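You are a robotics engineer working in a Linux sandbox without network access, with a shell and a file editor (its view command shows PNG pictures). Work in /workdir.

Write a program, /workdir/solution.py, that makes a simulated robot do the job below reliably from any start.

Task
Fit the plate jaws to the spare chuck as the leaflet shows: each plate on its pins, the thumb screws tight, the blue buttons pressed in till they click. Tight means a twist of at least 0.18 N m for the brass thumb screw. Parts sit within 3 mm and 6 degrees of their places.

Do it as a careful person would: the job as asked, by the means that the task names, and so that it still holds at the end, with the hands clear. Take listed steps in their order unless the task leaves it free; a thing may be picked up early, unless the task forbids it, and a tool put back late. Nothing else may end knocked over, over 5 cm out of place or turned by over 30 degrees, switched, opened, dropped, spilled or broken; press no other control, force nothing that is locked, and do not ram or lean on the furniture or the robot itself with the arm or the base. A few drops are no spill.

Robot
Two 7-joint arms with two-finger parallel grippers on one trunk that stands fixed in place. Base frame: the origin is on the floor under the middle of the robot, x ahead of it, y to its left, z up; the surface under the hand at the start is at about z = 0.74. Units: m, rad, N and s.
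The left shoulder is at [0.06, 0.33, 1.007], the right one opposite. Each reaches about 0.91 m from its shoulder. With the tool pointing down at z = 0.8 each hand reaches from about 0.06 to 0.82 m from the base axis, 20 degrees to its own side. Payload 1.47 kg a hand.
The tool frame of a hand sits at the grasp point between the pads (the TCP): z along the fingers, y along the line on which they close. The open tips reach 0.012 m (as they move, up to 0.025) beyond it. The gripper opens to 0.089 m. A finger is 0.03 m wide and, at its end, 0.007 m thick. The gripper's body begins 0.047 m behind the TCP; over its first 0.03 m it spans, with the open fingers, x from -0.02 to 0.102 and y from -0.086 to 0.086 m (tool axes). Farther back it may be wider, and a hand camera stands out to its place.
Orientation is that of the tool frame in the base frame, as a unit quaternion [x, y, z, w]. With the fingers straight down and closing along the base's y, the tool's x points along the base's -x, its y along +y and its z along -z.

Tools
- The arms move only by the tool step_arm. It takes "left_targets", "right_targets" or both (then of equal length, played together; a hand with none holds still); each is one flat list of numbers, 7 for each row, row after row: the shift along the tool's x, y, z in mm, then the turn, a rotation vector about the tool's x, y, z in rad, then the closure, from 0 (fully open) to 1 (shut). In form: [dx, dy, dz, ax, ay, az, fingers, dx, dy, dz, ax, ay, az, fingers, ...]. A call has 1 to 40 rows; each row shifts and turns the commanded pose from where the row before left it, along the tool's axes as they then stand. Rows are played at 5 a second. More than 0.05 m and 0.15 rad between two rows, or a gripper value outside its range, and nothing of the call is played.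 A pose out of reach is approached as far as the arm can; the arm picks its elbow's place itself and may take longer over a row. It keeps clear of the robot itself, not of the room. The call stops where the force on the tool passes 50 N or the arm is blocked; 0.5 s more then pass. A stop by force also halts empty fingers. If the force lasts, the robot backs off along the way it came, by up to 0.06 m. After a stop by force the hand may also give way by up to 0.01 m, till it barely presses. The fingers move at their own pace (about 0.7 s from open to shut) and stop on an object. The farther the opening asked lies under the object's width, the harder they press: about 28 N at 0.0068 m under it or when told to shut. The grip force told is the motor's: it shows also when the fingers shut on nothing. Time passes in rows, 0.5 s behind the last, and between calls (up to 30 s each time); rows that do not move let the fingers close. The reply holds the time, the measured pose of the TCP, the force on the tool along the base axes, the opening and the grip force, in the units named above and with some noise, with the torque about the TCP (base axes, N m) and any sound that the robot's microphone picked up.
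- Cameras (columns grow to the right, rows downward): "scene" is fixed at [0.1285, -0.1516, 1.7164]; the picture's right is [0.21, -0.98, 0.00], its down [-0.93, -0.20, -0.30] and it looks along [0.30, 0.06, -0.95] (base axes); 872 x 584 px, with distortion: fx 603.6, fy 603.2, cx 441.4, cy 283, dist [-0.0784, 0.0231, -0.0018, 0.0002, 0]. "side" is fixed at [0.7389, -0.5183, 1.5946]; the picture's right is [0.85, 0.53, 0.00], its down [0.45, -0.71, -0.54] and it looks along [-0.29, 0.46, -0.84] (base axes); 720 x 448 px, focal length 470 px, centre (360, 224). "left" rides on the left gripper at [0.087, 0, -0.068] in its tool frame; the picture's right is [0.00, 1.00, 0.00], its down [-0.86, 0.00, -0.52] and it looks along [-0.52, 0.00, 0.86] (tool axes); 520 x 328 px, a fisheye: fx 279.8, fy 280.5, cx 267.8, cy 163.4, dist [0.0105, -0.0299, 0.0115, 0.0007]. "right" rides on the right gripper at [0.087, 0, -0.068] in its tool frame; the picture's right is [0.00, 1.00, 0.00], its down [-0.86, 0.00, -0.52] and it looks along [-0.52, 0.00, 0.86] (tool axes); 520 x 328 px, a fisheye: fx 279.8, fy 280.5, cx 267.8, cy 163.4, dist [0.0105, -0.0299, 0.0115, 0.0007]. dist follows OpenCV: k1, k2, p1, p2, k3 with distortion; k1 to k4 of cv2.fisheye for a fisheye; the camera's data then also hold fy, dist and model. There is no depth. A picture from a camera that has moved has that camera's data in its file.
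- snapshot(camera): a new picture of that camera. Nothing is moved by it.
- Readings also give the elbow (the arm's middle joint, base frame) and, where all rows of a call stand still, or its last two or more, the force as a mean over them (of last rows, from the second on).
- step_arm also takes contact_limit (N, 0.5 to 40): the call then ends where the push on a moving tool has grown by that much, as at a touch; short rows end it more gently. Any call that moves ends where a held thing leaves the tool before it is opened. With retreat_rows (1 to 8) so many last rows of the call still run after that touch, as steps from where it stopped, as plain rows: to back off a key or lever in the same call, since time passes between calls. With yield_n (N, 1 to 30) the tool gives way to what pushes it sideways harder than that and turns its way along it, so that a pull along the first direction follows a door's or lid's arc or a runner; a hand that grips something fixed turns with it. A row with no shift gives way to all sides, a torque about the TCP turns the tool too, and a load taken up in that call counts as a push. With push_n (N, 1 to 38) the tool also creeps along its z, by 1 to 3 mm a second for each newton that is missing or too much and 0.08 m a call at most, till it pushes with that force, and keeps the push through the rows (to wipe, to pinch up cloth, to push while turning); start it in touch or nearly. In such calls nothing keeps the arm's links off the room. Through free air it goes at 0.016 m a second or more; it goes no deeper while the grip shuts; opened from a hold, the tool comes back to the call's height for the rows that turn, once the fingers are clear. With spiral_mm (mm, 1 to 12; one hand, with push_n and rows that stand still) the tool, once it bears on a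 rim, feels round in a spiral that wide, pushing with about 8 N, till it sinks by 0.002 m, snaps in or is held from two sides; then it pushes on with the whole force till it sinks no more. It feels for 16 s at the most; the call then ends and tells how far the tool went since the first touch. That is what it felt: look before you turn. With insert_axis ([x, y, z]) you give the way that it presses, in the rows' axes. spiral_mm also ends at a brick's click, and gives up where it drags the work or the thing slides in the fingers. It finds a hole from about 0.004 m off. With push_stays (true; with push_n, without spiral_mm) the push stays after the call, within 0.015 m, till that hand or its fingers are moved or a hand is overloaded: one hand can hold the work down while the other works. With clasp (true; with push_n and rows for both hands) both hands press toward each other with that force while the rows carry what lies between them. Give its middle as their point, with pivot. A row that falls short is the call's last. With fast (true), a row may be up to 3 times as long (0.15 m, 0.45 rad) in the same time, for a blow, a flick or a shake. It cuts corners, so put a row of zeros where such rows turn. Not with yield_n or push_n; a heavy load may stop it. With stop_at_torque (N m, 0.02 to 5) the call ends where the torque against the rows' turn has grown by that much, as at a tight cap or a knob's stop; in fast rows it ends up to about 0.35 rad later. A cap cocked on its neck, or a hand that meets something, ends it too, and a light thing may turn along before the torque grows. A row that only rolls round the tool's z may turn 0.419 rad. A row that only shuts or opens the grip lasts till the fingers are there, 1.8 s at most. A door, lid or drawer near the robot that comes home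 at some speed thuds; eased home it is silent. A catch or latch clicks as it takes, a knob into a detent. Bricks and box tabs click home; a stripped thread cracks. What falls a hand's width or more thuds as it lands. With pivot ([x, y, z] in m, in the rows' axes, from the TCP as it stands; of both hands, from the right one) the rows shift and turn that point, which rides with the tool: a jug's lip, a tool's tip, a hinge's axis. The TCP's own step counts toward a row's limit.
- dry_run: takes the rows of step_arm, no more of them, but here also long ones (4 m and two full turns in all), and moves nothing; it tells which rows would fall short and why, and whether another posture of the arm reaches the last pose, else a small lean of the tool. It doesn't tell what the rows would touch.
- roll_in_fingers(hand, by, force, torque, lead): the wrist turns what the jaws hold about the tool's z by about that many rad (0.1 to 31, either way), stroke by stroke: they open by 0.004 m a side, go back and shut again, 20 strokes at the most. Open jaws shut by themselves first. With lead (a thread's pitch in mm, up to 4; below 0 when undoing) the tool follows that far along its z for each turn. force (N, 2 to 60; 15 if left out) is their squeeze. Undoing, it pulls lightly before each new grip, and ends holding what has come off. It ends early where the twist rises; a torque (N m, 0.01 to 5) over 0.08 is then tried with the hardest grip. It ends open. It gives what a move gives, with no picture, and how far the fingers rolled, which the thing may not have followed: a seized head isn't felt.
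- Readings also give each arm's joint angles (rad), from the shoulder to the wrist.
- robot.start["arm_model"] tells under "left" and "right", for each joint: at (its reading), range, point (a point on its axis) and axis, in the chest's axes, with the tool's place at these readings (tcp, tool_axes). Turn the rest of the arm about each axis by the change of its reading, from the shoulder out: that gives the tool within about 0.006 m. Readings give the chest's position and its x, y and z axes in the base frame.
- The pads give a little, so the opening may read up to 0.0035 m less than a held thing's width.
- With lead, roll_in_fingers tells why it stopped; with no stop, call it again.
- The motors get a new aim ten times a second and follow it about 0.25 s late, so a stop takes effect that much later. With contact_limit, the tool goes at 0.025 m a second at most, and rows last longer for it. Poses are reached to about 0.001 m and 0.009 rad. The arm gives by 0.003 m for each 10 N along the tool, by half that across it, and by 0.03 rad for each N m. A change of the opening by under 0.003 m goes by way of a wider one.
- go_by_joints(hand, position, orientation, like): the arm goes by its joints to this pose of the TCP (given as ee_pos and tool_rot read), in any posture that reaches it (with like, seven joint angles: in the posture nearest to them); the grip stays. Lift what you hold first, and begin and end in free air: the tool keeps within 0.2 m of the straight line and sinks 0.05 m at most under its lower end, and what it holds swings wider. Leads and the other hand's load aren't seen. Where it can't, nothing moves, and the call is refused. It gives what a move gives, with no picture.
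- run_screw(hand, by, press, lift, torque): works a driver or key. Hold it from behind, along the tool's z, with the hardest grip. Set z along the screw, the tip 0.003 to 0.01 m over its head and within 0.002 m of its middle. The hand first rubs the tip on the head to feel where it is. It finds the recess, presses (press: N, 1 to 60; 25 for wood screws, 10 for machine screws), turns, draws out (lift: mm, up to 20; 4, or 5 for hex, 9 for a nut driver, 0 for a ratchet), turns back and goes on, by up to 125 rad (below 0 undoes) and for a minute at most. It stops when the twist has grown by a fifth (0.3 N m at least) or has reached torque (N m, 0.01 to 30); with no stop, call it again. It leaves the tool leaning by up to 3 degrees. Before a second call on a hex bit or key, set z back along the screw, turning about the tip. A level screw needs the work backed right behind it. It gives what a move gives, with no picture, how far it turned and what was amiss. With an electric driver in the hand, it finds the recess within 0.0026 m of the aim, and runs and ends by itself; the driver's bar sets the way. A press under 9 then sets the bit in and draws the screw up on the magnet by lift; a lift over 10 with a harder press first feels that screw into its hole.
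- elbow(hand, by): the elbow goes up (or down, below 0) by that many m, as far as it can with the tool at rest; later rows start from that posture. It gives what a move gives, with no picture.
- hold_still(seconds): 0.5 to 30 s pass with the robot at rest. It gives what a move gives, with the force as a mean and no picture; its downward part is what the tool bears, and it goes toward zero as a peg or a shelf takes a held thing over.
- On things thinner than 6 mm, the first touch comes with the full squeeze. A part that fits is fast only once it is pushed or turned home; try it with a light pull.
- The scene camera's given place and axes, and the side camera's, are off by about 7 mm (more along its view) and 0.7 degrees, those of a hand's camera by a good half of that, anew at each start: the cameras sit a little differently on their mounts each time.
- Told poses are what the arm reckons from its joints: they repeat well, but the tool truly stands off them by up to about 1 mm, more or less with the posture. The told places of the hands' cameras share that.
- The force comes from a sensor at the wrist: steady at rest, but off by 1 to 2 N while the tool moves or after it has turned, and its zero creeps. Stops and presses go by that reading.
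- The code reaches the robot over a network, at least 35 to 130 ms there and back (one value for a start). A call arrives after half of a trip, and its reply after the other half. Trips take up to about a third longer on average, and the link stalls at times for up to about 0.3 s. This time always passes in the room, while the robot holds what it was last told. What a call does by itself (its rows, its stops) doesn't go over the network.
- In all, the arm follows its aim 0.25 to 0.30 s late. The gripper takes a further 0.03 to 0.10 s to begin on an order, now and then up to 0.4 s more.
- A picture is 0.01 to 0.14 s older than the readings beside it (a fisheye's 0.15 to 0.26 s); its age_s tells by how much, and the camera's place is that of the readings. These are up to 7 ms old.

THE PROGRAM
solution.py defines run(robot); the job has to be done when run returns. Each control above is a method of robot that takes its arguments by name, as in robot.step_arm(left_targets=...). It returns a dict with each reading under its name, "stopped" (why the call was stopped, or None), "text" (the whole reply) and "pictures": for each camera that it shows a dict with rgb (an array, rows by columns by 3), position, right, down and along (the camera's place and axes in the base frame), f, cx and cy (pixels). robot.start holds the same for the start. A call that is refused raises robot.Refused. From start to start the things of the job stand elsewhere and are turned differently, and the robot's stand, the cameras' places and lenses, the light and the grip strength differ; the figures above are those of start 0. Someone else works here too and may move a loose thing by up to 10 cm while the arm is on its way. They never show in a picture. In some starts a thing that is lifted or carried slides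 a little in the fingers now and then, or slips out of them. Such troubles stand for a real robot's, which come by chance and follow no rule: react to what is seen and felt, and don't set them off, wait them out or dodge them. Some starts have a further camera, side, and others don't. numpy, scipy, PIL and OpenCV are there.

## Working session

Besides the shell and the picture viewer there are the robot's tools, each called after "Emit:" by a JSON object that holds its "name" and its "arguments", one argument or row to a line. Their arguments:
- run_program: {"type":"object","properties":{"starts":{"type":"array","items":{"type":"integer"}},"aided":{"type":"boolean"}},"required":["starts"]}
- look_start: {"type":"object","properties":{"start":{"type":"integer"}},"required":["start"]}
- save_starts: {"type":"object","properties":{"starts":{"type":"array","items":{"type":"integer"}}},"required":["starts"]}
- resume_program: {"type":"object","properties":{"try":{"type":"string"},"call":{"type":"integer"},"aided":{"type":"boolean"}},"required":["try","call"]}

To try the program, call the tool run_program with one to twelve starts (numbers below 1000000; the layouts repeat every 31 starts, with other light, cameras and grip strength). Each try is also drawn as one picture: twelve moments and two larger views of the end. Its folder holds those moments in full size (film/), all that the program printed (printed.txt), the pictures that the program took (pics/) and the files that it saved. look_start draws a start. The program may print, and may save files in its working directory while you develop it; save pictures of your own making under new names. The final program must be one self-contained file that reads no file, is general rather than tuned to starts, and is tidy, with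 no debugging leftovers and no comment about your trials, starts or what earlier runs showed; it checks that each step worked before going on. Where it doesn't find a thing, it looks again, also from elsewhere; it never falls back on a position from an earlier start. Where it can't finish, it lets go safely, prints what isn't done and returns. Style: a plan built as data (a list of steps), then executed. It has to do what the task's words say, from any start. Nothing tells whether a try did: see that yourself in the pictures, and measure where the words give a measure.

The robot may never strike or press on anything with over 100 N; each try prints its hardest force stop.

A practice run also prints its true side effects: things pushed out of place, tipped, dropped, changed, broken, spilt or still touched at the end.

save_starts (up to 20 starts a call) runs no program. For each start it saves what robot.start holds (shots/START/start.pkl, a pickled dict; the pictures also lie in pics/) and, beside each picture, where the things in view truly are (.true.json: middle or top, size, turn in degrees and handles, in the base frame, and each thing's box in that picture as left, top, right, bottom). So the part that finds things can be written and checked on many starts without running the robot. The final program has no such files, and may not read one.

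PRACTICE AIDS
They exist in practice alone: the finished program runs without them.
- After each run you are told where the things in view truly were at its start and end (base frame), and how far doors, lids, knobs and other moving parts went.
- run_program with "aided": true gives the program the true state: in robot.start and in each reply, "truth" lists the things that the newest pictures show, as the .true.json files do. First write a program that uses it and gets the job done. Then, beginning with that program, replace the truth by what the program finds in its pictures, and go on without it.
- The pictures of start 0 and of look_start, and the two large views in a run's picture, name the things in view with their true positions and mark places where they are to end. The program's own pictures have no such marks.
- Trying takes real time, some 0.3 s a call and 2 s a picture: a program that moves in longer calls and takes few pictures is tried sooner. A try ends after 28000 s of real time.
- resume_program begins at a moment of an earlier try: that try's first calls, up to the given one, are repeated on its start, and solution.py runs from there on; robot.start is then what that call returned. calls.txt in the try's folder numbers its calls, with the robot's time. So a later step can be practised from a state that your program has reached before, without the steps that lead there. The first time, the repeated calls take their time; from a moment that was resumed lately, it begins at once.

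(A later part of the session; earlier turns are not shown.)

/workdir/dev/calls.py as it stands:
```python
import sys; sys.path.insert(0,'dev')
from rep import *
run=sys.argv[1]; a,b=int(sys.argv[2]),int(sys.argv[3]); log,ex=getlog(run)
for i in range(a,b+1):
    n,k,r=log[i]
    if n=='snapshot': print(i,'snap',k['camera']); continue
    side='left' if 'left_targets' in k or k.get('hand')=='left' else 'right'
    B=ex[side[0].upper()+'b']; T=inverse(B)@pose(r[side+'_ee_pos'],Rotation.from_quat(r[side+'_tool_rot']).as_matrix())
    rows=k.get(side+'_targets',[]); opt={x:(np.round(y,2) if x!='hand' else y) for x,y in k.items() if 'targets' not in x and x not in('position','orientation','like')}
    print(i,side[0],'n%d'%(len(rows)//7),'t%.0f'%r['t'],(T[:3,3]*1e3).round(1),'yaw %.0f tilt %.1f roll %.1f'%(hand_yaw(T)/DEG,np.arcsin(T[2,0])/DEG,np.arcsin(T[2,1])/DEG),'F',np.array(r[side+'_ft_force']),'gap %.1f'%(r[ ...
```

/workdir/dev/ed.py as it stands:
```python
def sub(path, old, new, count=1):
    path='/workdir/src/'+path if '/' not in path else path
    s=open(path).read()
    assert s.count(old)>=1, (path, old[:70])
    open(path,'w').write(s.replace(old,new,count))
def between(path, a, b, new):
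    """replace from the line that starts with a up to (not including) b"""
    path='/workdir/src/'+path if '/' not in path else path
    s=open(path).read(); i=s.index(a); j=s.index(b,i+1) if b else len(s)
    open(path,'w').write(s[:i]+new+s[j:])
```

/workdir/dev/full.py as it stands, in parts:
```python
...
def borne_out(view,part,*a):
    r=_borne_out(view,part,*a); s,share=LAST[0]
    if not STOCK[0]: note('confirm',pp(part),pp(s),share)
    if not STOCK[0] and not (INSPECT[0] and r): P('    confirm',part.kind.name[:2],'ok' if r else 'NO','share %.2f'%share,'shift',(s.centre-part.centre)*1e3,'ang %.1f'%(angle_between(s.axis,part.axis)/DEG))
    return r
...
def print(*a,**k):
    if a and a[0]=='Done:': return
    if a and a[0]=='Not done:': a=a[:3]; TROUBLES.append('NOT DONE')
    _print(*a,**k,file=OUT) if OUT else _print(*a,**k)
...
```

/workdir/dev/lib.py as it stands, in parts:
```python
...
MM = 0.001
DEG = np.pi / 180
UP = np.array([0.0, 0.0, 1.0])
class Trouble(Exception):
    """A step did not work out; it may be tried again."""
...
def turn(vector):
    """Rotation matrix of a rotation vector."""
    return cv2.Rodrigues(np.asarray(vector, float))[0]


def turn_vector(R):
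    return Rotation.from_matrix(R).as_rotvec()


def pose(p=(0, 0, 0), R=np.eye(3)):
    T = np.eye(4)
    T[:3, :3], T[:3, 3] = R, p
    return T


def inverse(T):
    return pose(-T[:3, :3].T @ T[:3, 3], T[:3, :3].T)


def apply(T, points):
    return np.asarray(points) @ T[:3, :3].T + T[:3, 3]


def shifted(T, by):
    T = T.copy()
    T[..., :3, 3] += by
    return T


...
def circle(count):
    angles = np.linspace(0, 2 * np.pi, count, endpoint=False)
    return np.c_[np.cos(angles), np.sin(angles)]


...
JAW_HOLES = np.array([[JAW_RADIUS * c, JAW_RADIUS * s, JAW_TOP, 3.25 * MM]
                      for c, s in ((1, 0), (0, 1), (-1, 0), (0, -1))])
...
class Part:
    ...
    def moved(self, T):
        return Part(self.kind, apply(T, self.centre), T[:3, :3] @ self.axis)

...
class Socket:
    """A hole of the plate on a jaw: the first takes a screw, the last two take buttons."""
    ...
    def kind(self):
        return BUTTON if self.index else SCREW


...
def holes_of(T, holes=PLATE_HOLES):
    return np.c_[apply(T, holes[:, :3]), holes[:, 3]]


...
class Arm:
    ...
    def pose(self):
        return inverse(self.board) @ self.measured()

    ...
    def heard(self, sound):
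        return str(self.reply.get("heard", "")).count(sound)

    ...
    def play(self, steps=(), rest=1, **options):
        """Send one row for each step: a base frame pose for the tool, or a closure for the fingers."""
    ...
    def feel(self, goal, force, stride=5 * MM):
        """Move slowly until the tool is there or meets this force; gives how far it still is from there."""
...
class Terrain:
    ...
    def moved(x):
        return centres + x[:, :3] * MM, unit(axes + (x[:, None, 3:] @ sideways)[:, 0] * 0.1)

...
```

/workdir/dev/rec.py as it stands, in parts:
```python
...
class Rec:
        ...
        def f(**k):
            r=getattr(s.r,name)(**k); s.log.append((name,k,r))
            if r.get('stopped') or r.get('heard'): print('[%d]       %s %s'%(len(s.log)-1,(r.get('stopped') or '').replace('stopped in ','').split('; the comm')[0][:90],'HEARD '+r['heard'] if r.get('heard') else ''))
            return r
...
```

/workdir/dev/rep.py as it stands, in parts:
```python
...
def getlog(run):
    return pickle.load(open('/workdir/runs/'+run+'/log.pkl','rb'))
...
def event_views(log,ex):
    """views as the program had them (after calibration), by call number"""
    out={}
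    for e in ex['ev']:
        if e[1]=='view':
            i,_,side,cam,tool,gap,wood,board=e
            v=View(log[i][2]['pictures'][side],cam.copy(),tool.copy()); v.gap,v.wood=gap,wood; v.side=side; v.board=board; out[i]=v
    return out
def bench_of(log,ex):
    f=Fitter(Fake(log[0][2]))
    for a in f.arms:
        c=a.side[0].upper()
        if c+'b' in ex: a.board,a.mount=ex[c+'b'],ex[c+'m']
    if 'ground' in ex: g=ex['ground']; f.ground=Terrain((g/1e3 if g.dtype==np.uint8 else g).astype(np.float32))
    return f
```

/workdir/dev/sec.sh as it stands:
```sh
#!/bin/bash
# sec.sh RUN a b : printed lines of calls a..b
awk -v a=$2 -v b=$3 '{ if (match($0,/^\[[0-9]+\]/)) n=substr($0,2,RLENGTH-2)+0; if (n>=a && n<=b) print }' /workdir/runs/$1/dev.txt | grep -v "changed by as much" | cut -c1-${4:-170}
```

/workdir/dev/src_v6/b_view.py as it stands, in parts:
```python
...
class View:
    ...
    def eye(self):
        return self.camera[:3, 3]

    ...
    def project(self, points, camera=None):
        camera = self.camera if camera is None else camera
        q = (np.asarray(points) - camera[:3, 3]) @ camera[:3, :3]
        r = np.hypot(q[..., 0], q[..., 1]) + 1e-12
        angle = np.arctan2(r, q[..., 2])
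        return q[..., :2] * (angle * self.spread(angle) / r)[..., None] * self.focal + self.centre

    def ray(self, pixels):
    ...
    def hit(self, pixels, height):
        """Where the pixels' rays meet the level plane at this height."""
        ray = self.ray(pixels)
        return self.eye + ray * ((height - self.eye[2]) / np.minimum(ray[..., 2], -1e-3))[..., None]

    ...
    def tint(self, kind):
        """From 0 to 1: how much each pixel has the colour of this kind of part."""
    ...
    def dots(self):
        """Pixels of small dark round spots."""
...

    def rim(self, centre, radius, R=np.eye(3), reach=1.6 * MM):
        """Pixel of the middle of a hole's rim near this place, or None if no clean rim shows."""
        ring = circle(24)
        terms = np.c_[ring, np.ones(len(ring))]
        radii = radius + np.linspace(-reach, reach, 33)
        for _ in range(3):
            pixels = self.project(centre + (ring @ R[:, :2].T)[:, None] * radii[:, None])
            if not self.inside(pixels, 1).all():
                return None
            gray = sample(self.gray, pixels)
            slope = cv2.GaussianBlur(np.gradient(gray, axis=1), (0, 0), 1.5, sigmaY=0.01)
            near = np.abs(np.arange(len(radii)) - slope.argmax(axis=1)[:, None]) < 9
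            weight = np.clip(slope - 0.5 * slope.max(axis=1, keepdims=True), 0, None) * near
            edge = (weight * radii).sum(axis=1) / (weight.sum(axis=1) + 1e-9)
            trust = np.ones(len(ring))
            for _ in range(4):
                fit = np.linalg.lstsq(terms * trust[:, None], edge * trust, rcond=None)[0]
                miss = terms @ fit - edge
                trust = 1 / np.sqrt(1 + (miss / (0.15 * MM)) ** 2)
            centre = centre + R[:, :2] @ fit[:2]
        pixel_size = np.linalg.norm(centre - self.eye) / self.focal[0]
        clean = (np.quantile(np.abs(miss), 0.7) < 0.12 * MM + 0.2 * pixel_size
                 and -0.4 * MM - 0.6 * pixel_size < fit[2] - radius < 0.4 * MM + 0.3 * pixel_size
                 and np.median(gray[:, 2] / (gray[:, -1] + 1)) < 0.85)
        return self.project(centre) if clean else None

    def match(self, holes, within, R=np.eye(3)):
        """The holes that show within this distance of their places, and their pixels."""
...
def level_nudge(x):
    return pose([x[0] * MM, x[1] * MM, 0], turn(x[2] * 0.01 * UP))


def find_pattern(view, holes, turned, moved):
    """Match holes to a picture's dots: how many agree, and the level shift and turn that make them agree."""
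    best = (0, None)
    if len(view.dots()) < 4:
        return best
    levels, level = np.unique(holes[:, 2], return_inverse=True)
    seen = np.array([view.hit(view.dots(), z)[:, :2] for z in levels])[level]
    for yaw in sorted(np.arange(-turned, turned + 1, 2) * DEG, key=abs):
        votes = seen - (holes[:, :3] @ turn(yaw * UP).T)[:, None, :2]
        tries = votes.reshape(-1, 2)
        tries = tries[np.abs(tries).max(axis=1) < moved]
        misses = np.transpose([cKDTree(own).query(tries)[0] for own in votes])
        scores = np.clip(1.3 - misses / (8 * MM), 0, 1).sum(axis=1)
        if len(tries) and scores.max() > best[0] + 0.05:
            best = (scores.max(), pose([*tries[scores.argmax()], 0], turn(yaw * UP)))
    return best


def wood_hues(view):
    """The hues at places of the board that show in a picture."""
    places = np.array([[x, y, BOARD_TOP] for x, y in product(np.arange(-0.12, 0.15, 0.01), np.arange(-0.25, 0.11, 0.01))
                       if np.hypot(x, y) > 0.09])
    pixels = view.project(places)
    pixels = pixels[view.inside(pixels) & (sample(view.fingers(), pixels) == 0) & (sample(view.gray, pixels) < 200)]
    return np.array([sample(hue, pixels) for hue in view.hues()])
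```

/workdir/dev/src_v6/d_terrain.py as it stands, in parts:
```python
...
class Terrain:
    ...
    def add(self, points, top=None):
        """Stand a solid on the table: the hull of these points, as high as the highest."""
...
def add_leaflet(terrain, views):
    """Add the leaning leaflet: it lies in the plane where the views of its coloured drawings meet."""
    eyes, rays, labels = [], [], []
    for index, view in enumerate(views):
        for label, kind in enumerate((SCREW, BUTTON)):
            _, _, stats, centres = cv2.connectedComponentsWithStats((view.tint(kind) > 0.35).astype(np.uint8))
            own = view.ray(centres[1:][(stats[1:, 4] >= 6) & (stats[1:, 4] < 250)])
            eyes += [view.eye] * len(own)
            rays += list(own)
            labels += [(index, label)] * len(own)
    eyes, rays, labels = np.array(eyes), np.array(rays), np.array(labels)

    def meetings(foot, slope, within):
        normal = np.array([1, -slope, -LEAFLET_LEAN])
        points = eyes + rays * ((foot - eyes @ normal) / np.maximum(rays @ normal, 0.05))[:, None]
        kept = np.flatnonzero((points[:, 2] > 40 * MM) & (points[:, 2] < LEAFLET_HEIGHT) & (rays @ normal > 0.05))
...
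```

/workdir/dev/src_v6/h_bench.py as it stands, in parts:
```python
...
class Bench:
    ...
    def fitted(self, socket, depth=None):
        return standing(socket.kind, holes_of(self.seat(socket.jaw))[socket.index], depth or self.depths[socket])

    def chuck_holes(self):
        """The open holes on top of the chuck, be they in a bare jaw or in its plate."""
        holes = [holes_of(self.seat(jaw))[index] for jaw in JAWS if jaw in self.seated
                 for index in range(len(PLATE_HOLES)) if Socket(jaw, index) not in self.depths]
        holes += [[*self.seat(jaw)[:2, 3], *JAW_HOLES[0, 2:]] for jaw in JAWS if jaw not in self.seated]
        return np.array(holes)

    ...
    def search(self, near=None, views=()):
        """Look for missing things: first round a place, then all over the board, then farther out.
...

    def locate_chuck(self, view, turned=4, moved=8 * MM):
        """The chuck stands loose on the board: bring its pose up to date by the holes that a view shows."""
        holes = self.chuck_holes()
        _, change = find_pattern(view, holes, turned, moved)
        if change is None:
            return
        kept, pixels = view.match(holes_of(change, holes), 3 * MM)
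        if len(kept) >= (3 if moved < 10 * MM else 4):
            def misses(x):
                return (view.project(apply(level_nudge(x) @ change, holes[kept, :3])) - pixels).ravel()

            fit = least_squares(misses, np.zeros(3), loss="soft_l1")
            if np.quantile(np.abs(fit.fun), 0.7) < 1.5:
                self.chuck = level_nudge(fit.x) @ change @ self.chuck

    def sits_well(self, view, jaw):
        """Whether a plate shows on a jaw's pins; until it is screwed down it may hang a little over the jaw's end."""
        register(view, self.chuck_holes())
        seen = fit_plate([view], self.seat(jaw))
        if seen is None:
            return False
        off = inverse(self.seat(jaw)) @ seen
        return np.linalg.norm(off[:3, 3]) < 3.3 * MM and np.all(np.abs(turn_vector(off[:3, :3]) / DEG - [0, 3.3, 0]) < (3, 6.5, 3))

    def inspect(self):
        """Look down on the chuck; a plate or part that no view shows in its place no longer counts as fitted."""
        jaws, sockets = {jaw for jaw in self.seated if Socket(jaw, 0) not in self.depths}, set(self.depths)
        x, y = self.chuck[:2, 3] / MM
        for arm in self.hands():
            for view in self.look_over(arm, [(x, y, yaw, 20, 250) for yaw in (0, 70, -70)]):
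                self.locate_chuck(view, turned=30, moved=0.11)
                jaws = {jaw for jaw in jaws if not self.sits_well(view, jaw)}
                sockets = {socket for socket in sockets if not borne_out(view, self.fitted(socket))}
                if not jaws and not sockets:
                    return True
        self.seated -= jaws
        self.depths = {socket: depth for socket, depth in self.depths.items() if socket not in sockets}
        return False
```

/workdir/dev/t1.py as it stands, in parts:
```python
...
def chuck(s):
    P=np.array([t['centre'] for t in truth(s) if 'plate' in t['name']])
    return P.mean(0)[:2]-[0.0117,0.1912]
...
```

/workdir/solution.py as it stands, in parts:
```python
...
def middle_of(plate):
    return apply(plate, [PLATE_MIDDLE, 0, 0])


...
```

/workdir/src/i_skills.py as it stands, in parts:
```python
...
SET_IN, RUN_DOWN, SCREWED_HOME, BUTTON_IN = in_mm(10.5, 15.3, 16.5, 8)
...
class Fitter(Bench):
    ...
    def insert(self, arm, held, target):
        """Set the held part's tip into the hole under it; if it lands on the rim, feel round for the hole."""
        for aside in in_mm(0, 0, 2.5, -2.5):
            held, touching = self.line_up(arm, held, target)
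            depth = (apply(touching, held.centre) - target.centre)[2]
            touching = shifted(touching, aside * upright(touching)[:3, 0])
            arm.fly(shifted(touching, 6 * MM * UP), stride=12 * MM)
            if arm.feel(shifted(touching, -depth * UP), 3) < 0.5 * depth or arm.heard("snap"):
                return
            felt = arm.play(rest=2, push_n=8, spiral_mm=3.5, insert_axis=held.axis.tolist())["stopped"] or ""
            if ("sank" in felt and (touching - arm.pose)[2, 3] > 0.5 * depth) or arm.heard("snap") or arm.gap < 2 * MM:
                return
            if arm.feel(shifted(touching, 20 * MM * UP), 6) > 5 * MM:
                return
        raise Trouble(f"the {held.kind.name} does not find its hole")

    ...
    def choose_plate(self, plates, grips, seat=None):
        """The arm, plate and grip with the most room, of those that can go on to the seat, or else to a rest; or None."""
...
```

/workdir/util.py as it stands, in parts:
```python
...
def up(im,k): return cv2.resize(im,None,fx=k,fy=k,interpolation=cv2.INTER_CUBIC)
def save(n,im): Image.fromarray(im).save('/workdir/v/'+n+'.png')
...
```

```bash
cd /workdir && cat > /tmp/e.py <<'E'
import sys; sys.path.insert(0,'dev')
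from ed import *
between('b_view.py','def find_pattern(','def wood_hues','''def find_pattern(view, holes, turned, moved, parts=()):
    """Match holes to a picture's dots and parts to its patches: how many agree, and the level move that makes them agree."""
    best = (0, None)
    marks = [(hole[:3], view.dots()) for hole in holes] + [(part.centre, view.patches(part.kind)) for part in parts]
    marks = [(place, cKDTree(view.hit(pixels, place[2]))) for place, pixels in marks if len(pixels)]
    if len(marks) < 3:
        return best
    middle = np.mean([place for place, _ in marks], axis=0)
    for yaw in sorted(np.arange(-turned, turned + 1, 2) * DEG, key=abs):
        spin = pose(middle, turn(yaw * UP)) @ pose(-middle)
        tries = np.vstack([seen.data - apply(spin, place) for place, seen in marks])
        tries = tries[np.abs(tries).max(axis=1) < moved] * [1, 1, 0]
        misses = np.transpose([seen.query(apply(spin, place) + tries)[0] for place, seen in marks])
        scores = np.clip(1.3 - misses / (8 * MM), 0, 1).sum(axis=1)
        if len(tries) and scores.max() > best[0] + 0.05 + 0.3 * abs(yaw):
            best = (scores.max(), shifted(spin, tries[scores.argmax()]))
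    return best


''')
sub('b_view.py','''    def rim(self,''','''    def patches(self, kind):
        """Pixels of the middles of small patches that have the colour of this kind of part."""
        _, _, stats, centres = cv2.connectedComponentsWithStats((self.tint(kind) > 0.35).astype(np.uint8))
        return centres[1:][(stats[1:, 4] >= least) & (stats[1:, 4] < most)]

    def rim(self,''')
sub('b_view.py','def patches(self, kind):','def patches(self, kind, least=60, most=4000):')
sub('b_view.py','"""Pixels of the middles of small patches that have the colour of this kind of part."""','"""Pixels of the middles of the patches of so many pixels that have the colour of this kind of part."""')
sub('d_terrain.py','''            _, _, stats, centres = cv2.connectedComponentsWithStats((view.tint(kind) > 0.35).astype(np.uint8))
            own = view.ray(centres[1:][(stats[1:, 4] >= 6) & (stats[1:, 4] < 250)])
''','''            own = view.ray(view.patches(kind, 6, 250))
''')
between('h_bench.py','    def locate_chuck(','    def sits_well','''    def locate_chuck(self, view, afresh=False):
        """The chuck stands loose: bring its pose up to date by its open holes; to find it afresh, also by the fitted parts."""
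        holes, parts = self.chuck_holes(), [self.fitted(socket) for socket in self.depths if afresh]
        _, change = find_pattern(view, holes, *((180, 0.14) if afresh else (4, 8 * MM)), parts)
        if change is None:
            return
        kept, pixels = view.match(holes_of(change, holes), 3 * MM)
        marks = [(hole[:3], pixel, 1) for hole, pixel in zip(holes[kept], pixels)]
        marks += [(part.centre, view.project(seen.centre), 0.3) for part in parts if (seen := borne_out(view, part.moved(change)))]
        if len(marks) >= 3 + afresh:
            places, pixels, weights = map(np.array, zip(*marks))

            def misses(x):
                return ((view.project(apply(level_nudge(x) @ change, places)) - pixels) * weights[:, None]).ravel()

            fit = least_squares(misses, np.zeros(3), loss="soft_l1")
            if np.quantile(np.abs(fit.fun), 0.7) < 1.5:
                self.chuck = level_nudge(fit.x) @ change @ self.chuck

''')
sub('h_bench.py','self.locate_chuck(view, turned=30, moved=0.11)','self.locate_chuck(view, afresh=True)')
between('i_skills.py','            if arm.feel(shifted(touching, -depth * UP), 3)','        raise Trouble(f"the {held.kind.name} does not find','''            if arm.feel(shifted(touching, -depth * UP), 3, 2.5 * MM) < 0.5 * depth or arm.heard("snap"):
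                return
            felt = arm.play(rest=2, push_n=8, spiral_mm=3.5, insert_axis=held.axis.tolist())["stopped"] or ""
            sunk = (touching - arm.pose)[2, 3]
            if sunk > depth + 10 * MM:
                break
            if ("sank" in felt and sunk > 0.5 * depth) or arm.heard("snap") or arm.gap < 2 * MM:
                return
            if arm.feel(shifted(touching, 20 * MM * UP), 6) > 5 * MM and arm.reply["stopped"]:
                return
''')
E
python3 /tmp/e.py && ./build.sh dev/rec.py dev/full.py && cat > dev/t50.py <<'E'
"""relocating the chuck in logged inspect views"""
import sys,re,time; sys.path.insert(0,'dev')
from rep import *
def states(run):
    """call -> (seated, depths) from dev.txt"""
    seated,depths,out=set(),{},[]
    for line in open(f'runs/{run}/dev.txt'):
        m=re.match(r'\[(\d+)\]',line)
        if not m: continue
        i=int(m[1])
        if x:=re.search(r'OK set a plate on the pins of the (\w+)',line): seated.add(x[1])
        if x:=re.search(r'OK set a thumb screw into the (\w+)',line): depths[Socket(x[1],0)]=SET_IN
        if x:=re.search(r'OK run down the thumb screw of the (\w+)',line): depths[Socket(x[1],0)]=RUN_DOWN
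        if x:=re.search(r'OK tighten the thumb screw of the (\w+)',line): depths[Socket(x[1],0)]=SCREWED_HOME
        if x:=re.search(r'OK set button (\d) into the (\w+)',line): depths[Socket(x[2],int(x[1])+2)]=BUTTON_IN
        if '    chuck ' in line: out.append((i,set(seated),dict(depths)))
    return out
def true_chuck(log,i,B):
    r=next(r for n,k,r in log[i::-1] if 'truth' in r); T=r['truth']; T=T['things'] if isinstance(T,dict) else T
    P=[t for t in T if 'plate' in t['name'] and t['centre'][2]>0.81]
    if len(P)<4: return ''
    c=apply(inverse(B),np.mean([t['centre'] for t in P],axis=0))*1e3
    return '%s yaw %.0f'%(c[:2].round(1),(P[0]['yaw']+45)%90-45)
for run in sys.argv[1:]:
    log,ex=getlog(run); V=event_views(log,ex); f=bench_of(log,ex)
    ch={e[0]:e[2] for e in ex['ev'] if e[1]=='chuck'}
    for i,seated,depths in states(run):
        v=V[i]
        if v.gap<0.08 or v.eye[2]<0.2: continue
        before=[c for j,c in ch.items() if j<i]
        f.chuck=c0=before[-1] if before else np.eye(4); f.seated,f.depths=seated,depths
        t=time.time(); f.locate_chuck(v,True); t=time.time()-t
        d=lambda c:'%s yaw %.1f'%((c[:2,3]*1e3).round(1),turn_vector(c[:3,:3])[2]/DEG)
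        print(run[4:],i,len(seated),len(depths),'new','NONE' if f.chuck is c0 else d(f.chuck),'| old',d(ch[i]),'| true',true_chuck(log,i,ex['Rb']),'| out %d'%sum(borne_out(v,f.fitted(s)) is None for s in depths),'%.1fs'%t)
E
python3 dev/t50.py 040_start66 040_start33 039_start60 040_start43
```

```text
start66 96 0 0 new NONE | old [0. 0.] yaw 0.0 | true  | out 0 0.1s
start66 175 0 0 new NONE | old [0. 0.] yaw 0.0 | true  | out 0 0.1s
start66 293 4 0 new [ 0.4 -0.4] yaw 0.4 | old [ 0.4 -0.4] yaw 0.4 | true [ 0.5 -0.3] yaw 0 | out 0 0.7s
start66 312 4 0 new [ 0.6 -0.3] yaw 0.3 | old [ 0.6 -0.3] yaw 0.3 | true [ 0.5 -0.3] yaw 0 | out 0 0.7s
start66 328 4 1 new [0.5 0. ] yaw 0.4 | old [0.5 0. ] yaw 0.4 | true [ 0.3 -0.1] yaw 0 | out 0 0.8s
start66 356 4 2 new [-0.6 -0.4] yaw 0.3 | old [-0.6 -0.4] yaw 0.3 | true [ 0.3 -0.3] yaw 0 | out 0 0.6s
start66 373 4 3 new [ 0.3 -0.5] yaw 0.3 | old [ 0.3 -0.5] yaw 0.3 | true [ 0.3 -0.3] yaw 0 | out 0 0.7s
start66 639 4 10 new [ 31.2 -54.6] yaw -142.8 | old [1.4 0.1] yaw -0.9 | true [ 32.  -54.6] yaw 37 | out 1 0.4s
start66 641 4 10 new [ 31.4 -54.9] yaw -142.7 | old [1.4 0.1] yaw -0.9 | true [ 32.  -54.6] yaw 37 | out 3 0.5s
start66 643 4 10 new [ 31.2 -54.4] yaw -142.8 | old [1.4 0.1] yaw -0.9 | true [ 32.  -54.6] yaw 37 | out 1 0.4s
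start66 646 4 10 new [ 31.8 -54.4] yaw -142.5 | old [1.4 0.1] yaw -0.9 | true [ 32.  -54.6] yaw 37 | out 0 0.5s
start66 648 4 10 new [ 31.6 -54.7] yaw -142.7 | old [1.4 0.1] yaw -0.9 | true [ 32.  -54.6] yaw 37 | out 3 0.4s
start66 650 4 10 new [ 31.4 -54.3] yaw -142.6 | old [1.4 0.1] yaw -0.9 | true [ 32.  -54.6] yaw 37 | out 1 0.6s
start66 743 4 10 new [ 31.6 -54.5] yaw -142.6 | old [1.4 0.1] yaw -0.9 | true [ 32.  -54.6] yaw 37 | out 0 0.5s
start66 745 4 10 new [ 31.  -55.1] yaw -142.7 | old [1.4 0.1] yaw -0.9 | true [ 32.  -54.6] yaw 37 | out 2 0.5s
start66 747 4 10 new [ 31.6 -54. ] yaw -142.6 | old [1.4 0.1] yaw -0.9 | true [ 32.  -54.6] yaw 37 | out 1 0.5s
start66 752 4 10 new [ 31.9 -54.7] yaw -142.6 | old [1.4 0.1] yaw -0.9 | true [ 32.  -54.6] yaw 37 | out 1 0.5s
start66 756 4 10 new [ 31.2 -54.8] yaw -142.8 | old [1.4 0.1] yaw -0.9 | true [ 32.  -54.6] yaw 37 | out 3 0.5s
start66 758 4 10 new [ 31. -54.] yaw -142.7 | old [1.4 0.1] yaw -0.9 | true [ 32.  -54.6] yaw 37 | out 1 0.5s
start33 199 4 0 new [-0.  -0.4] yaw 0.3 | old [-0.  -0.4] yaw 0.3 | true [ 1.3 -0.5] yaw 0 | out 0 0.8s
start33 248 4 1 new [ 0.3 -0.1] yaw 0.1 | old [ 0.3 -0.1] yaw 0.1 | true [ 1.  -0.5] yaw 0 | out 0 0.7s
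start33 259 4 1 new [ 0.7 -0.3] yaw 0.1 | old [ 0.7 -0.3] yaw 0.1 | true [ 1.  -0.5] yaw 0 | out 0 0.6s
start33 269 4 1 new [ 0.5 -0.9] yaw 0.1 | old [ 0.5 -0.9] yaw 0.1 | true [ 1.  -0.5] yaw 0 | out 0 0.6s
start33 285 4 2 new [ 0.8 -0.8] yaw 0.2 | old [ 0.8 -0.8] yaw 0.2 | true [ 0.8 -0.8] yaw 0 | out 0 0.5s
start33 301 4 3 new [ 0.7 -1.1] yaw 0.1 | old [ 0.7 -1.1] yaw 0.1 | true [ 0.8 -0.8] yaw 0 | out 0 0.6s
start33 599 4 12 new [0.4 0.1] yaw -4.4 | old [ 1.  -0.3] yaw -4.5 | true [1.  0.2] yaw -4 | out 0 0.4s
start60 274 4 0 new [ 0.2 -0.7] yaw 0.1 | old [ 0.2 -0.7] yaw 0.1 | true [ 0.2 -0.5] yaw 0 | out 0 0.6s
start60 297 4 1 new [ 0.1 -0.3] yaw 0.2 | old [ 0.1 -0.3] yaw 0.2 | true [ 0.4 -0.2] yaw 0 | out 0 0.7s
start60 313 4 2 new [ 0.5 -0.1] yaw 0.2 | old [ 0.5 -0.1] yaw 0.2 | true [ 0.4 -0.2] yaw 0 | out 0 0.6s
start60 331 4 3 new [-0.1 -0.2] yaw 0.2 | old [-0.2 -0.2] yaw 0.2 | true [ 0.2 -0.2] yaw 0 | out 0 0.5s
start60 593 4 12 new [-1.2 -2.3] yaw -2.2 | old [-1.1 -2.1] yaw -1.9 | true [-1.1 -2.2] yaw -2 | out 0 0.4s
start43 214 4 0 new [ 0.3 -1. ] yaw 0.1 | old [ 0.3 -1. ] yaw 0.1 | true [ 0.1 -0.5] yaw 0 | out 0 0.8s
start43 233 4 1 new [ 0.4 -0.6] yaw -0.1 | old [ 0.4 -0.6] yaw -0.0 | true [ 0.1 -0.5] yaw 0 | out 0 0.7s
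start43 249 4 1 new [ 0.5 -0.4] yaw -0.0 | old [ 0.5 -0.4] yaw -0.0 | true [ 0.1 -0.5] yaw 0 | out 0 0.6s
start43 267 4 2 new [ 0.2 -0.8] yaw 0.1 | old [ 0.2 -0.8] yaw 0.1 | true [ 0.1 -0.5] yaw 0 | out 0 0.6s
start43 283 4 3 new [ 0.4 -0.4] yaw 0.0 | old [ 0.4 -0.4] yaw 0.0 | true [ 0.1 -0.5] yaw 0 | out 0 0.5s
start43 541 4 12 new [-0.2 -1.9] yaw -2.4 | old [ 0.4 -2.2] yaw -2.5 | true [ 0.1 -1.7] yaw -2 | out 0 0.4s
```

```bash
cd /workdir && cat > /tmp/t.py <<'E'
import sys; sys.path.insert(0,'dev')
from rep import *
log,ex=getlog('040_start66'); V=event_views(log,ex); f=bench_of(log,ex)
ims=[]
for i in (96,175):
    v=V[i]; s,c=find_pattern(v,JAW_HOLES,180,0.14); print(s,c[:2,3]*1e3,turn_vector(c[:3,:3])/DEG,v.match(JAW_HOLES,3*MM)[0])
    im=up(v.rgb,2).copy()
    for p in v.dots(): cv2.circle(im,tuple(np.round(p*2+0.5).astype(int)),10,(255,0,0),1)
    for p in v.project(JAW_HOLES[:,:3]): cv2.circle(im,tuple(np.round(p*2+0.5).astype(int)),14,(0,255,0),1)
    ims.append(im[100:550,250:850])
save('a',np.hstack(ims))
E
python3 /tmp/t.py
```

```text
3.3893387299455466 [-1.38  1.79] [ 0.  0. 16.] [1 2 3]
3.5086724984212743 [0.28 1.29] [ 0.  0. 14.] [1 2 3]
```

View /workdir/v/a.png

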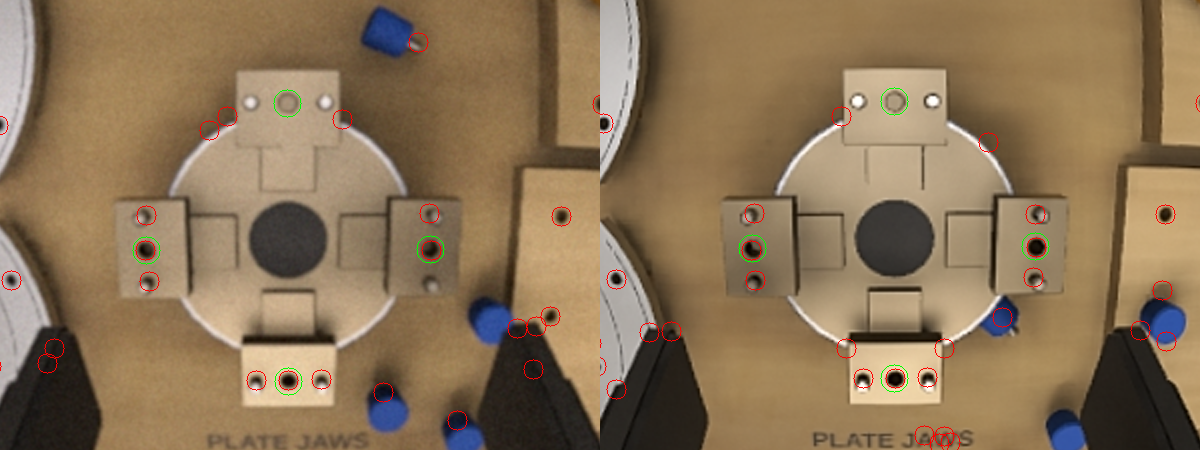

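```bash
cd /workdir && dev/sec.sh 040_start47 138 215 170 | grep -v "straighten\|elbow" | head -64; python3 dev/calls.py 040_start47 148 156 60;
```

```text
[138]     grasp gap 20.2 force 27.5 stray 0.1
[139]     feel 10N left 0.9 F [ 0.   0.2 -0.4] gap 20.2
[141]     in hand share 0.62 shift [-0.27  0.22 -0.31] ang 1.0 tip [ 0.02  0.22 -0.32]
[143]     feel 3N left 3.7 F [-0.3 -0.  -0. ] gap 20.2
[144]       row 2 (right hand): it sank and bears again, or is held from two sides 
[147]     confirm bu ok share 0.98 shift [-0.61 -0.28 -0.01] ang 1.4
[147]   take plate right [-62. 144.  30.] tilt 0 yaw -90 offset 0 tilt 40 yaw -0 t 255.5
[151]     plate off [ 0.06 -0.67  0.27] [-0.   -0.    0.16]
[152]     feel 5N left 0.4 F [ 0.1 -0.1  0.2] gap 63.7
[153]     grasp gap 54.7 force 27.8 stray 0.3
[154]     feel 10N left 0.7 F [ 0.   0.1 -1.7] gap 54.7
[154]   rest_plate  t 268
[155]       row 8 (right hand): the held thing left the tool 
[155]     true [ 1. 68. 77.] t1 y90.0 | [69.  0. 77.] t1 y0.0 | [  1. -68.  77.] t2 y-90.0
[155] TROUBLE set a plate on the pins of the near jaw: the right arm was stopped in row 8 (right hand): the held thing left the tool; the commanded pose is now the measur
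[160]     chuck [ 0.41 -0.34] yaw 0.02
[160]   inspect True
[166]   stock: 3 views, 1 plates, 4 screws, 8 buttons, 0.5s
[166] OK look again t 286
[166]   take plate right [-63. 146.  30.] tilt 0 yaw -88 offset -10 tilt 20 yaw 2 t 285.8
[168]     plate off [-0.96  0.06  0.08] [ 0.    0.   -0.18]
[169]     feel 5N left 0.4 F [-0.   0.1  0.2] gap 64.1
[170]     grasp gap 54.7 force 27.9 stray 0.2
[171]     feel 10N left 0.5 F [ 0.1 -0.2 -1.5] gap 54.7
[171]   rest_plate  t 296
[172]       row 7 (right hand): the held thing left the tool 
[172]     true [ 1. 68. 77.] t1 y90.0 | [69.  0. 77.] t1 y0.0 | [  1. -68.  77.] t2 y-90.0
[172] TROUBLE set a plate on the pins of the near jaw: the right arm was stopped in row 7 (right hand): the held thing left the tool; the commanded pose is now the measur
[177]     chuck [ 0.5  -0.41] yaw -0.04
[177]   inspect True
[183]   stock: 3 views, 1 plates, 4 screws, 8 buttons, 0.6s
[183] OK look again t 316
[183]   take plate right [-64. 146.  30.] tilt 0 yaw -87 offset 0 tilt 40 yaw 3 t 316.2
[189]     plate off [-0.73 -0.12  0.11] [-0.   -0.    0.01]
[190]     feel 5N left 0.5 F [-0.   0.2  0. ] gap 64.4
[191]     grasp gap 54.7 force 28.0 stray 0.7
[192]     feel 10N left 0.7 F [ 0.1 -0.3 -1.4] gap 54.7
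[192]   rest_plate  t 332
[197]     feel 4N left 1.6 F [0.4 0.3 1.5] gap 54.7
[199]     true [ 1. 68. 77.] t2 y90.0 | [69.  0. 77.] t1 y0.0 | [  1. -68.  77.] t2 y-90.0
[199]   take plate left [ 86. 238.  30.] tilt 0 yaw -90 offset 0 tilt 0 yaw 0 t 232.8
[202]     plate off [0.24 1.21 0.27] [-0.   -0.   -0.43]
[203]     feel 5N left 0.9 F [-0.1  0.1 -0.3] gap 64.4
[204]     grasp gap 54.7 force 28.0 stray 0.4
[205]     feel 10N left 0.5 F [ 0.2  0.1 -1.4] gap 54.7
[205]   seat_plate  t 357
[208]     plate off [-0.09  0.38  0.49] [-0.17  0.33 -0.1 ]
[210]     plate off [0.   0.03 0.03] [ 0.04 -0.02  0.01]
[212]     feel 12N left 9.4 F [-0.5  0.7 -1.6] gap 54.7
[214]     plate off [ 0.   -0.19 -0.07] [ 0.11  0.08 -0.02]
148 r n16 t259 [-62.5 144.7 123. ] yaw -0 tilt 26.7 roll -0.1 F [-0.4  0.5 -0.9] gap 63.7   
149 r n3 t261 [-61.8 144.4 122.2] yaw -0 tilt 39.8 roll -0.1 F [-0.7  0.7 -1.3] gap 63.7   
150 r n2 t262 [-62.2 144.2  98.2] yaw -0 tilt 40.4 roll 0.0 F [-0.5  0.9 -1. ] gap 63.7   
151 snap right
152 r n11 t264 [-62.2 144.1  48. ] yaw -0 tilt 39.8 roll -0.1 F [ 0.1 -0.1  0.2] gap 63.7 {'contact_limit': np.int64(5)}  
153 r n1 t266 [-62.3 144.1  48.2] yaw -0 tilt 39.8 roll -0.0 F [ 0.  -0.1  0.1] gap 54.7   
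154 r n5 t268 [-61.8 143.7  68.2] yaw -0 tilt 39.8 roll 0.0 F [ 0.   0.1 -1.7] gap 54.7 {'contact_limit': np.int64(10)}  
155 r n14 t270 [-59.2 142.8 128.1] yaw -0 tilt 13.7 roll 0.4 F [ 1.5 -1.6  0.4] gap 0.0  row 8 (right hand): the held thing left the tool; the comman 
156 r n1 t270 [-61.  143.9 128.3] yaw -0 tilt 13.7 roll 0.4 F [ 0.3 -0.5  0.6] gap 0.0   
```

```bash
cd /workdir && for x in "33 248 270" "66 293 320"; do set -- $x; dev/sec.sh 040_start$1 $2 $3 190 | grep -v "straighten\|elbow" | head -16; done; python3 dev/calls.py 040_start33 250 255 60; python3 dev/calls.py 040_start66 297 302 60; python3 dev/calls.py 040_start43 236 240 60
```

```text
[248]     chuck [ 0.25 -0.06] yaw 0.08
[248]     plate off [ 0.85  0.19 -1.24] [-0.49  2.95  0.02]
[248]   inspect True
[248]   carry th[106.3  48.3  39.9] lean 0 h -180 | right w26 risk 3.9 bend 10 x -10 d 5.5 yaw 30 tilt -10 roll 0 -> th[ 0.2 53.9 99.3] lean 0 h -180 t 195.4
[251]     confirm th ok share 0.93 shift [ 0.51 -0.88 -0.05] ang 1.3
[252]     feel 5N left 0.5 F [ 0.1  0.3 -0.2] gap 34.4
[253]     grasp gap 25.9 force 27.6 stray 0.1
[254]       row 6 (right hand): the held thing left the tool 
[254] TROUBLE set a thumb screw into the left plate: the thing has slipped out of the fingers t 416
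[259]     chuck [ 0.66 -0.33] yaw 0.11
[259]     plate off [ 0.86  0.22 -1.5 ] [-0.84  1.79 -0.23]
[259]     plate off [ 1.31  0.38 -1.66] [0.25 1.92 0.05]
[259]   inspect True
[265]   stock: 3 views, 0 plates, 3 screws, 8 buttons, 0.7s
        new th[123.3  42.4  25.4] lean 69 h 157
[265] OK look again t 434
[293]     chuck [ 0.37 -0.38] yaw 0.42
[293]   inspect True
[293]   carry th[ 118.4 -150.    44.9] lean 0 h -180 | right w26 risk 3.9 bend 0 x -10 d 5.5 yaw 30 tilt 0 roll 0 -> th[  0.8 -54.4  99.3] lean 0 h -180 t 297.9
[298]     confirm th ok share 0.87 shift [-0.58 -0.51  0.08] ang 1.0
[299]     feel 5N left 0.9 F [ 0.1 -0.   0. ] gap 34.3
[300]     grasp gap 25.6 force 23.8 stray 0.2
[301]       row 6 (right hand): the held thing left the tool 
[301] TROUBLE set a thumb screw into the right plate: the thing has slipped out of the fingers t 534
[310]   stock: 3 views, 0 plates, 4 screws, 8 buttons, 0.7s
        new th[ 118.4 -149.5   45.1] lean 0 h -180
[310] OK look again t 549
[312]     chuck [ 0.59 -0.34] yaw 0.29
[312]   inspect True
[312]   carry th[ 118.4 -149.5   45.1] lean 0 h -180 | right w26 risk 3.9 bend 0 x -10 d 5.5 yaw 30 tilt 0 roll 0 -> th[  0.9 -54.3  99.3] lean 0 h -180 t 553.3
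[314]     confirm th ok share 0.81 shift [-0.66 -0.7   0.  ] ang 1.1
[315]     feel 5N left 0.9 F [-0.2 -0.1  0.1] gap 35.2
250 r n15 t409 [117.7  55.8 107.2] yaw 30 tilt -10.1 roll -0.0 F [-0.2  0.   0.3] gap 34.4   
251 snap right
252 r n12 t412 [118.   53.8  57.1] yaw 30 tilt -10.1 roll -0.0 F [ 0.1  0.3 -0.2] gap 34.4 {'contact_limit': np.int64(5)}  
253 r n1 t414 [117.9  53.9  57.1] yaw 30 tilt -10.1 roll -0.0 F [ 0.2  0.2 -0.1] gap 25.9   
254 r n6 t416 [117.7  54.   77.1] yaw 30 tilt -10.1 roll -0.0 F [-0.2 -0.2 -0.5] gap 0.0 {'contact_limit': np.int64(10)} row 6 (right hand): the held thing left the tool; the comman 
255 r n1 t417 [117.8  54.   77.2] yaw 30 tilt -10.1 roll -0.0 F [-0.2 -0.2 -0.2] gap 0.0   
297 r n9 t528 [ 126.8 -144.5  113.5] yaw 30 tilt -0.2 roll -0.0 F [-0.1 -0.2 -0.1] gap 34.3   
298 snap right
299 r n11 t531 [ 126.  -144.8   63.9] yaw 30 tilt -0.1 roll 0.0 F [0.1 0.  0. ] gap 34.3 {'contact_limit': np.int64(5)}  
300 r n1 t532 [ 126.  -144.8   64.1] yaw 30 tilt 0.4 roll 0.2 F [ 0.3 -0.2  0.2] gap 25.6   
301 r n6 t534 [ 125.7 -143.9   83.5] yaw 30 tilt 0.4 roll 0.2 F [0.1 0.1 0.1] gap 0.0 {'contact_limit': np.int64(10)} row 6 (right hand): the held thing left the tool; the comman 
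302 r n1 t535 [ 125.7 -143.9   83.5] yaw 30 tilt 0.4 roll 0.2 F [-0.1  0.2  0. ] gap 0.0   
236 r n11 t417 [-125.6 -169.6   58. ] yaw 45 tilt -0.1 roll 0.1 F [ 0.   0.2 -0.1] gap 35.3 {'contact_limit': np.int64(5)}  
237 r n1 t418 [-125.7 -169.6   58. ] yaw 45 tilt -0.1 roll 0.1 F [-0.3  0.1 -0.1] gap 25.5   
238 r n5 t420 [-125.7 -169.6   78.2] yaw 45 tilt -0.1 roll 0.1 F [-0.1 -0.1 -0.6] gap 25.5 {'contact_limit': np.int64(10)}  
239 r n15 t422 [ -87.1 -139.4  149.2] yaw 45 tilt 0.0 roll 0.1 F [ 1.2  0.8 -0.2] gap 0.0  row 7 (right hand): the held thing left the tool; the comman 
240 r n1 t423 [ -88.  -140.1  149.2] yaw 45 tilt -0.1 roll 0.1 F [ 0.1 -0.1  0.1] gap 0.0   
```

```bash
cd /workdir && cat > /tmp/e.py <<'E'
import sys; sys.path.insert(0,'dev')
from ed import *
between('i_skills.py','    def fit_jaw_plate(','            plain = self.choose_plate(plates','''    def next_plates(self):
        """The plates nearest to the chuck, as there is ever less room beside it: any that fell, else those of the first row."""
        if not self.plates:
            self.search()
        for reach in (0.145, 0.2, np.inf):
            if plates := [plate for plate in self.plates if np.linalg.norm((middle_of(plate) - self.chuck[:3, 3])[:2]) < reach]:
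                return plates
        raise Trouble("no plate is to be seen")

    def fit_jaw_plate(self, jaw):
        """Bring a plate onto a jaw; it is first freed and turned over if need be."""
        for _ in range(14):
            plates = self.next_plates()
''')
E
python3 /tmp/e.py && ./build.sh dev/rec.py dev/full.py && python3 -c "
import ast;ast.parse(open('solution.py').read())" && sed -n '/def fit_jaw_plate/,/def seat_plate/p' src/i_skills.py
```

```text
    def fit_jaw_plate(self, jaw):
        """Bring a plate onto a jaw; it is first freed and turned over if need be."""
        for _ in range(14):
            plates = self.next_plates()
            plain = self.choose_plate(plates, PLAIN_GRIPS, self.seat(jaw)) or self.choose_plate(plates, PLAIN_GRIPS)
            rims = np.vstack([apply(plate, PLATE_OUTLINE) for plate in plates])
            neighbours = [part for part in self.parts if np.linalg.norm(rims - part.centre, axis=1).min() < 35 * MM]
            if not plain and (move := self.move_aside(neighbours)):
                self.set_aside(move)
            elif choice := plain or self.choose_plate(plates, PLATE_GRIPS):
                arm, plate, grip = choice
                ready = self.take_plate(arm, plate, grip)
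                if plain and not ready and arm is self.left:
                    grip, ready = self.turn_over(grip), True
                if plain and ready and arm.can_work_at(self.seat(jaw) @ grip, self.terrain()):
                    return self.seat_plate(arm, grip, jaw)
                self.rest_plate(arm, plate, grip)
            else:
                self.make_room(plates[0])
        raise Trouble("the plate gets no nearer to its jaw")

    def seat_plate(self, arm, grip, jaw):
```

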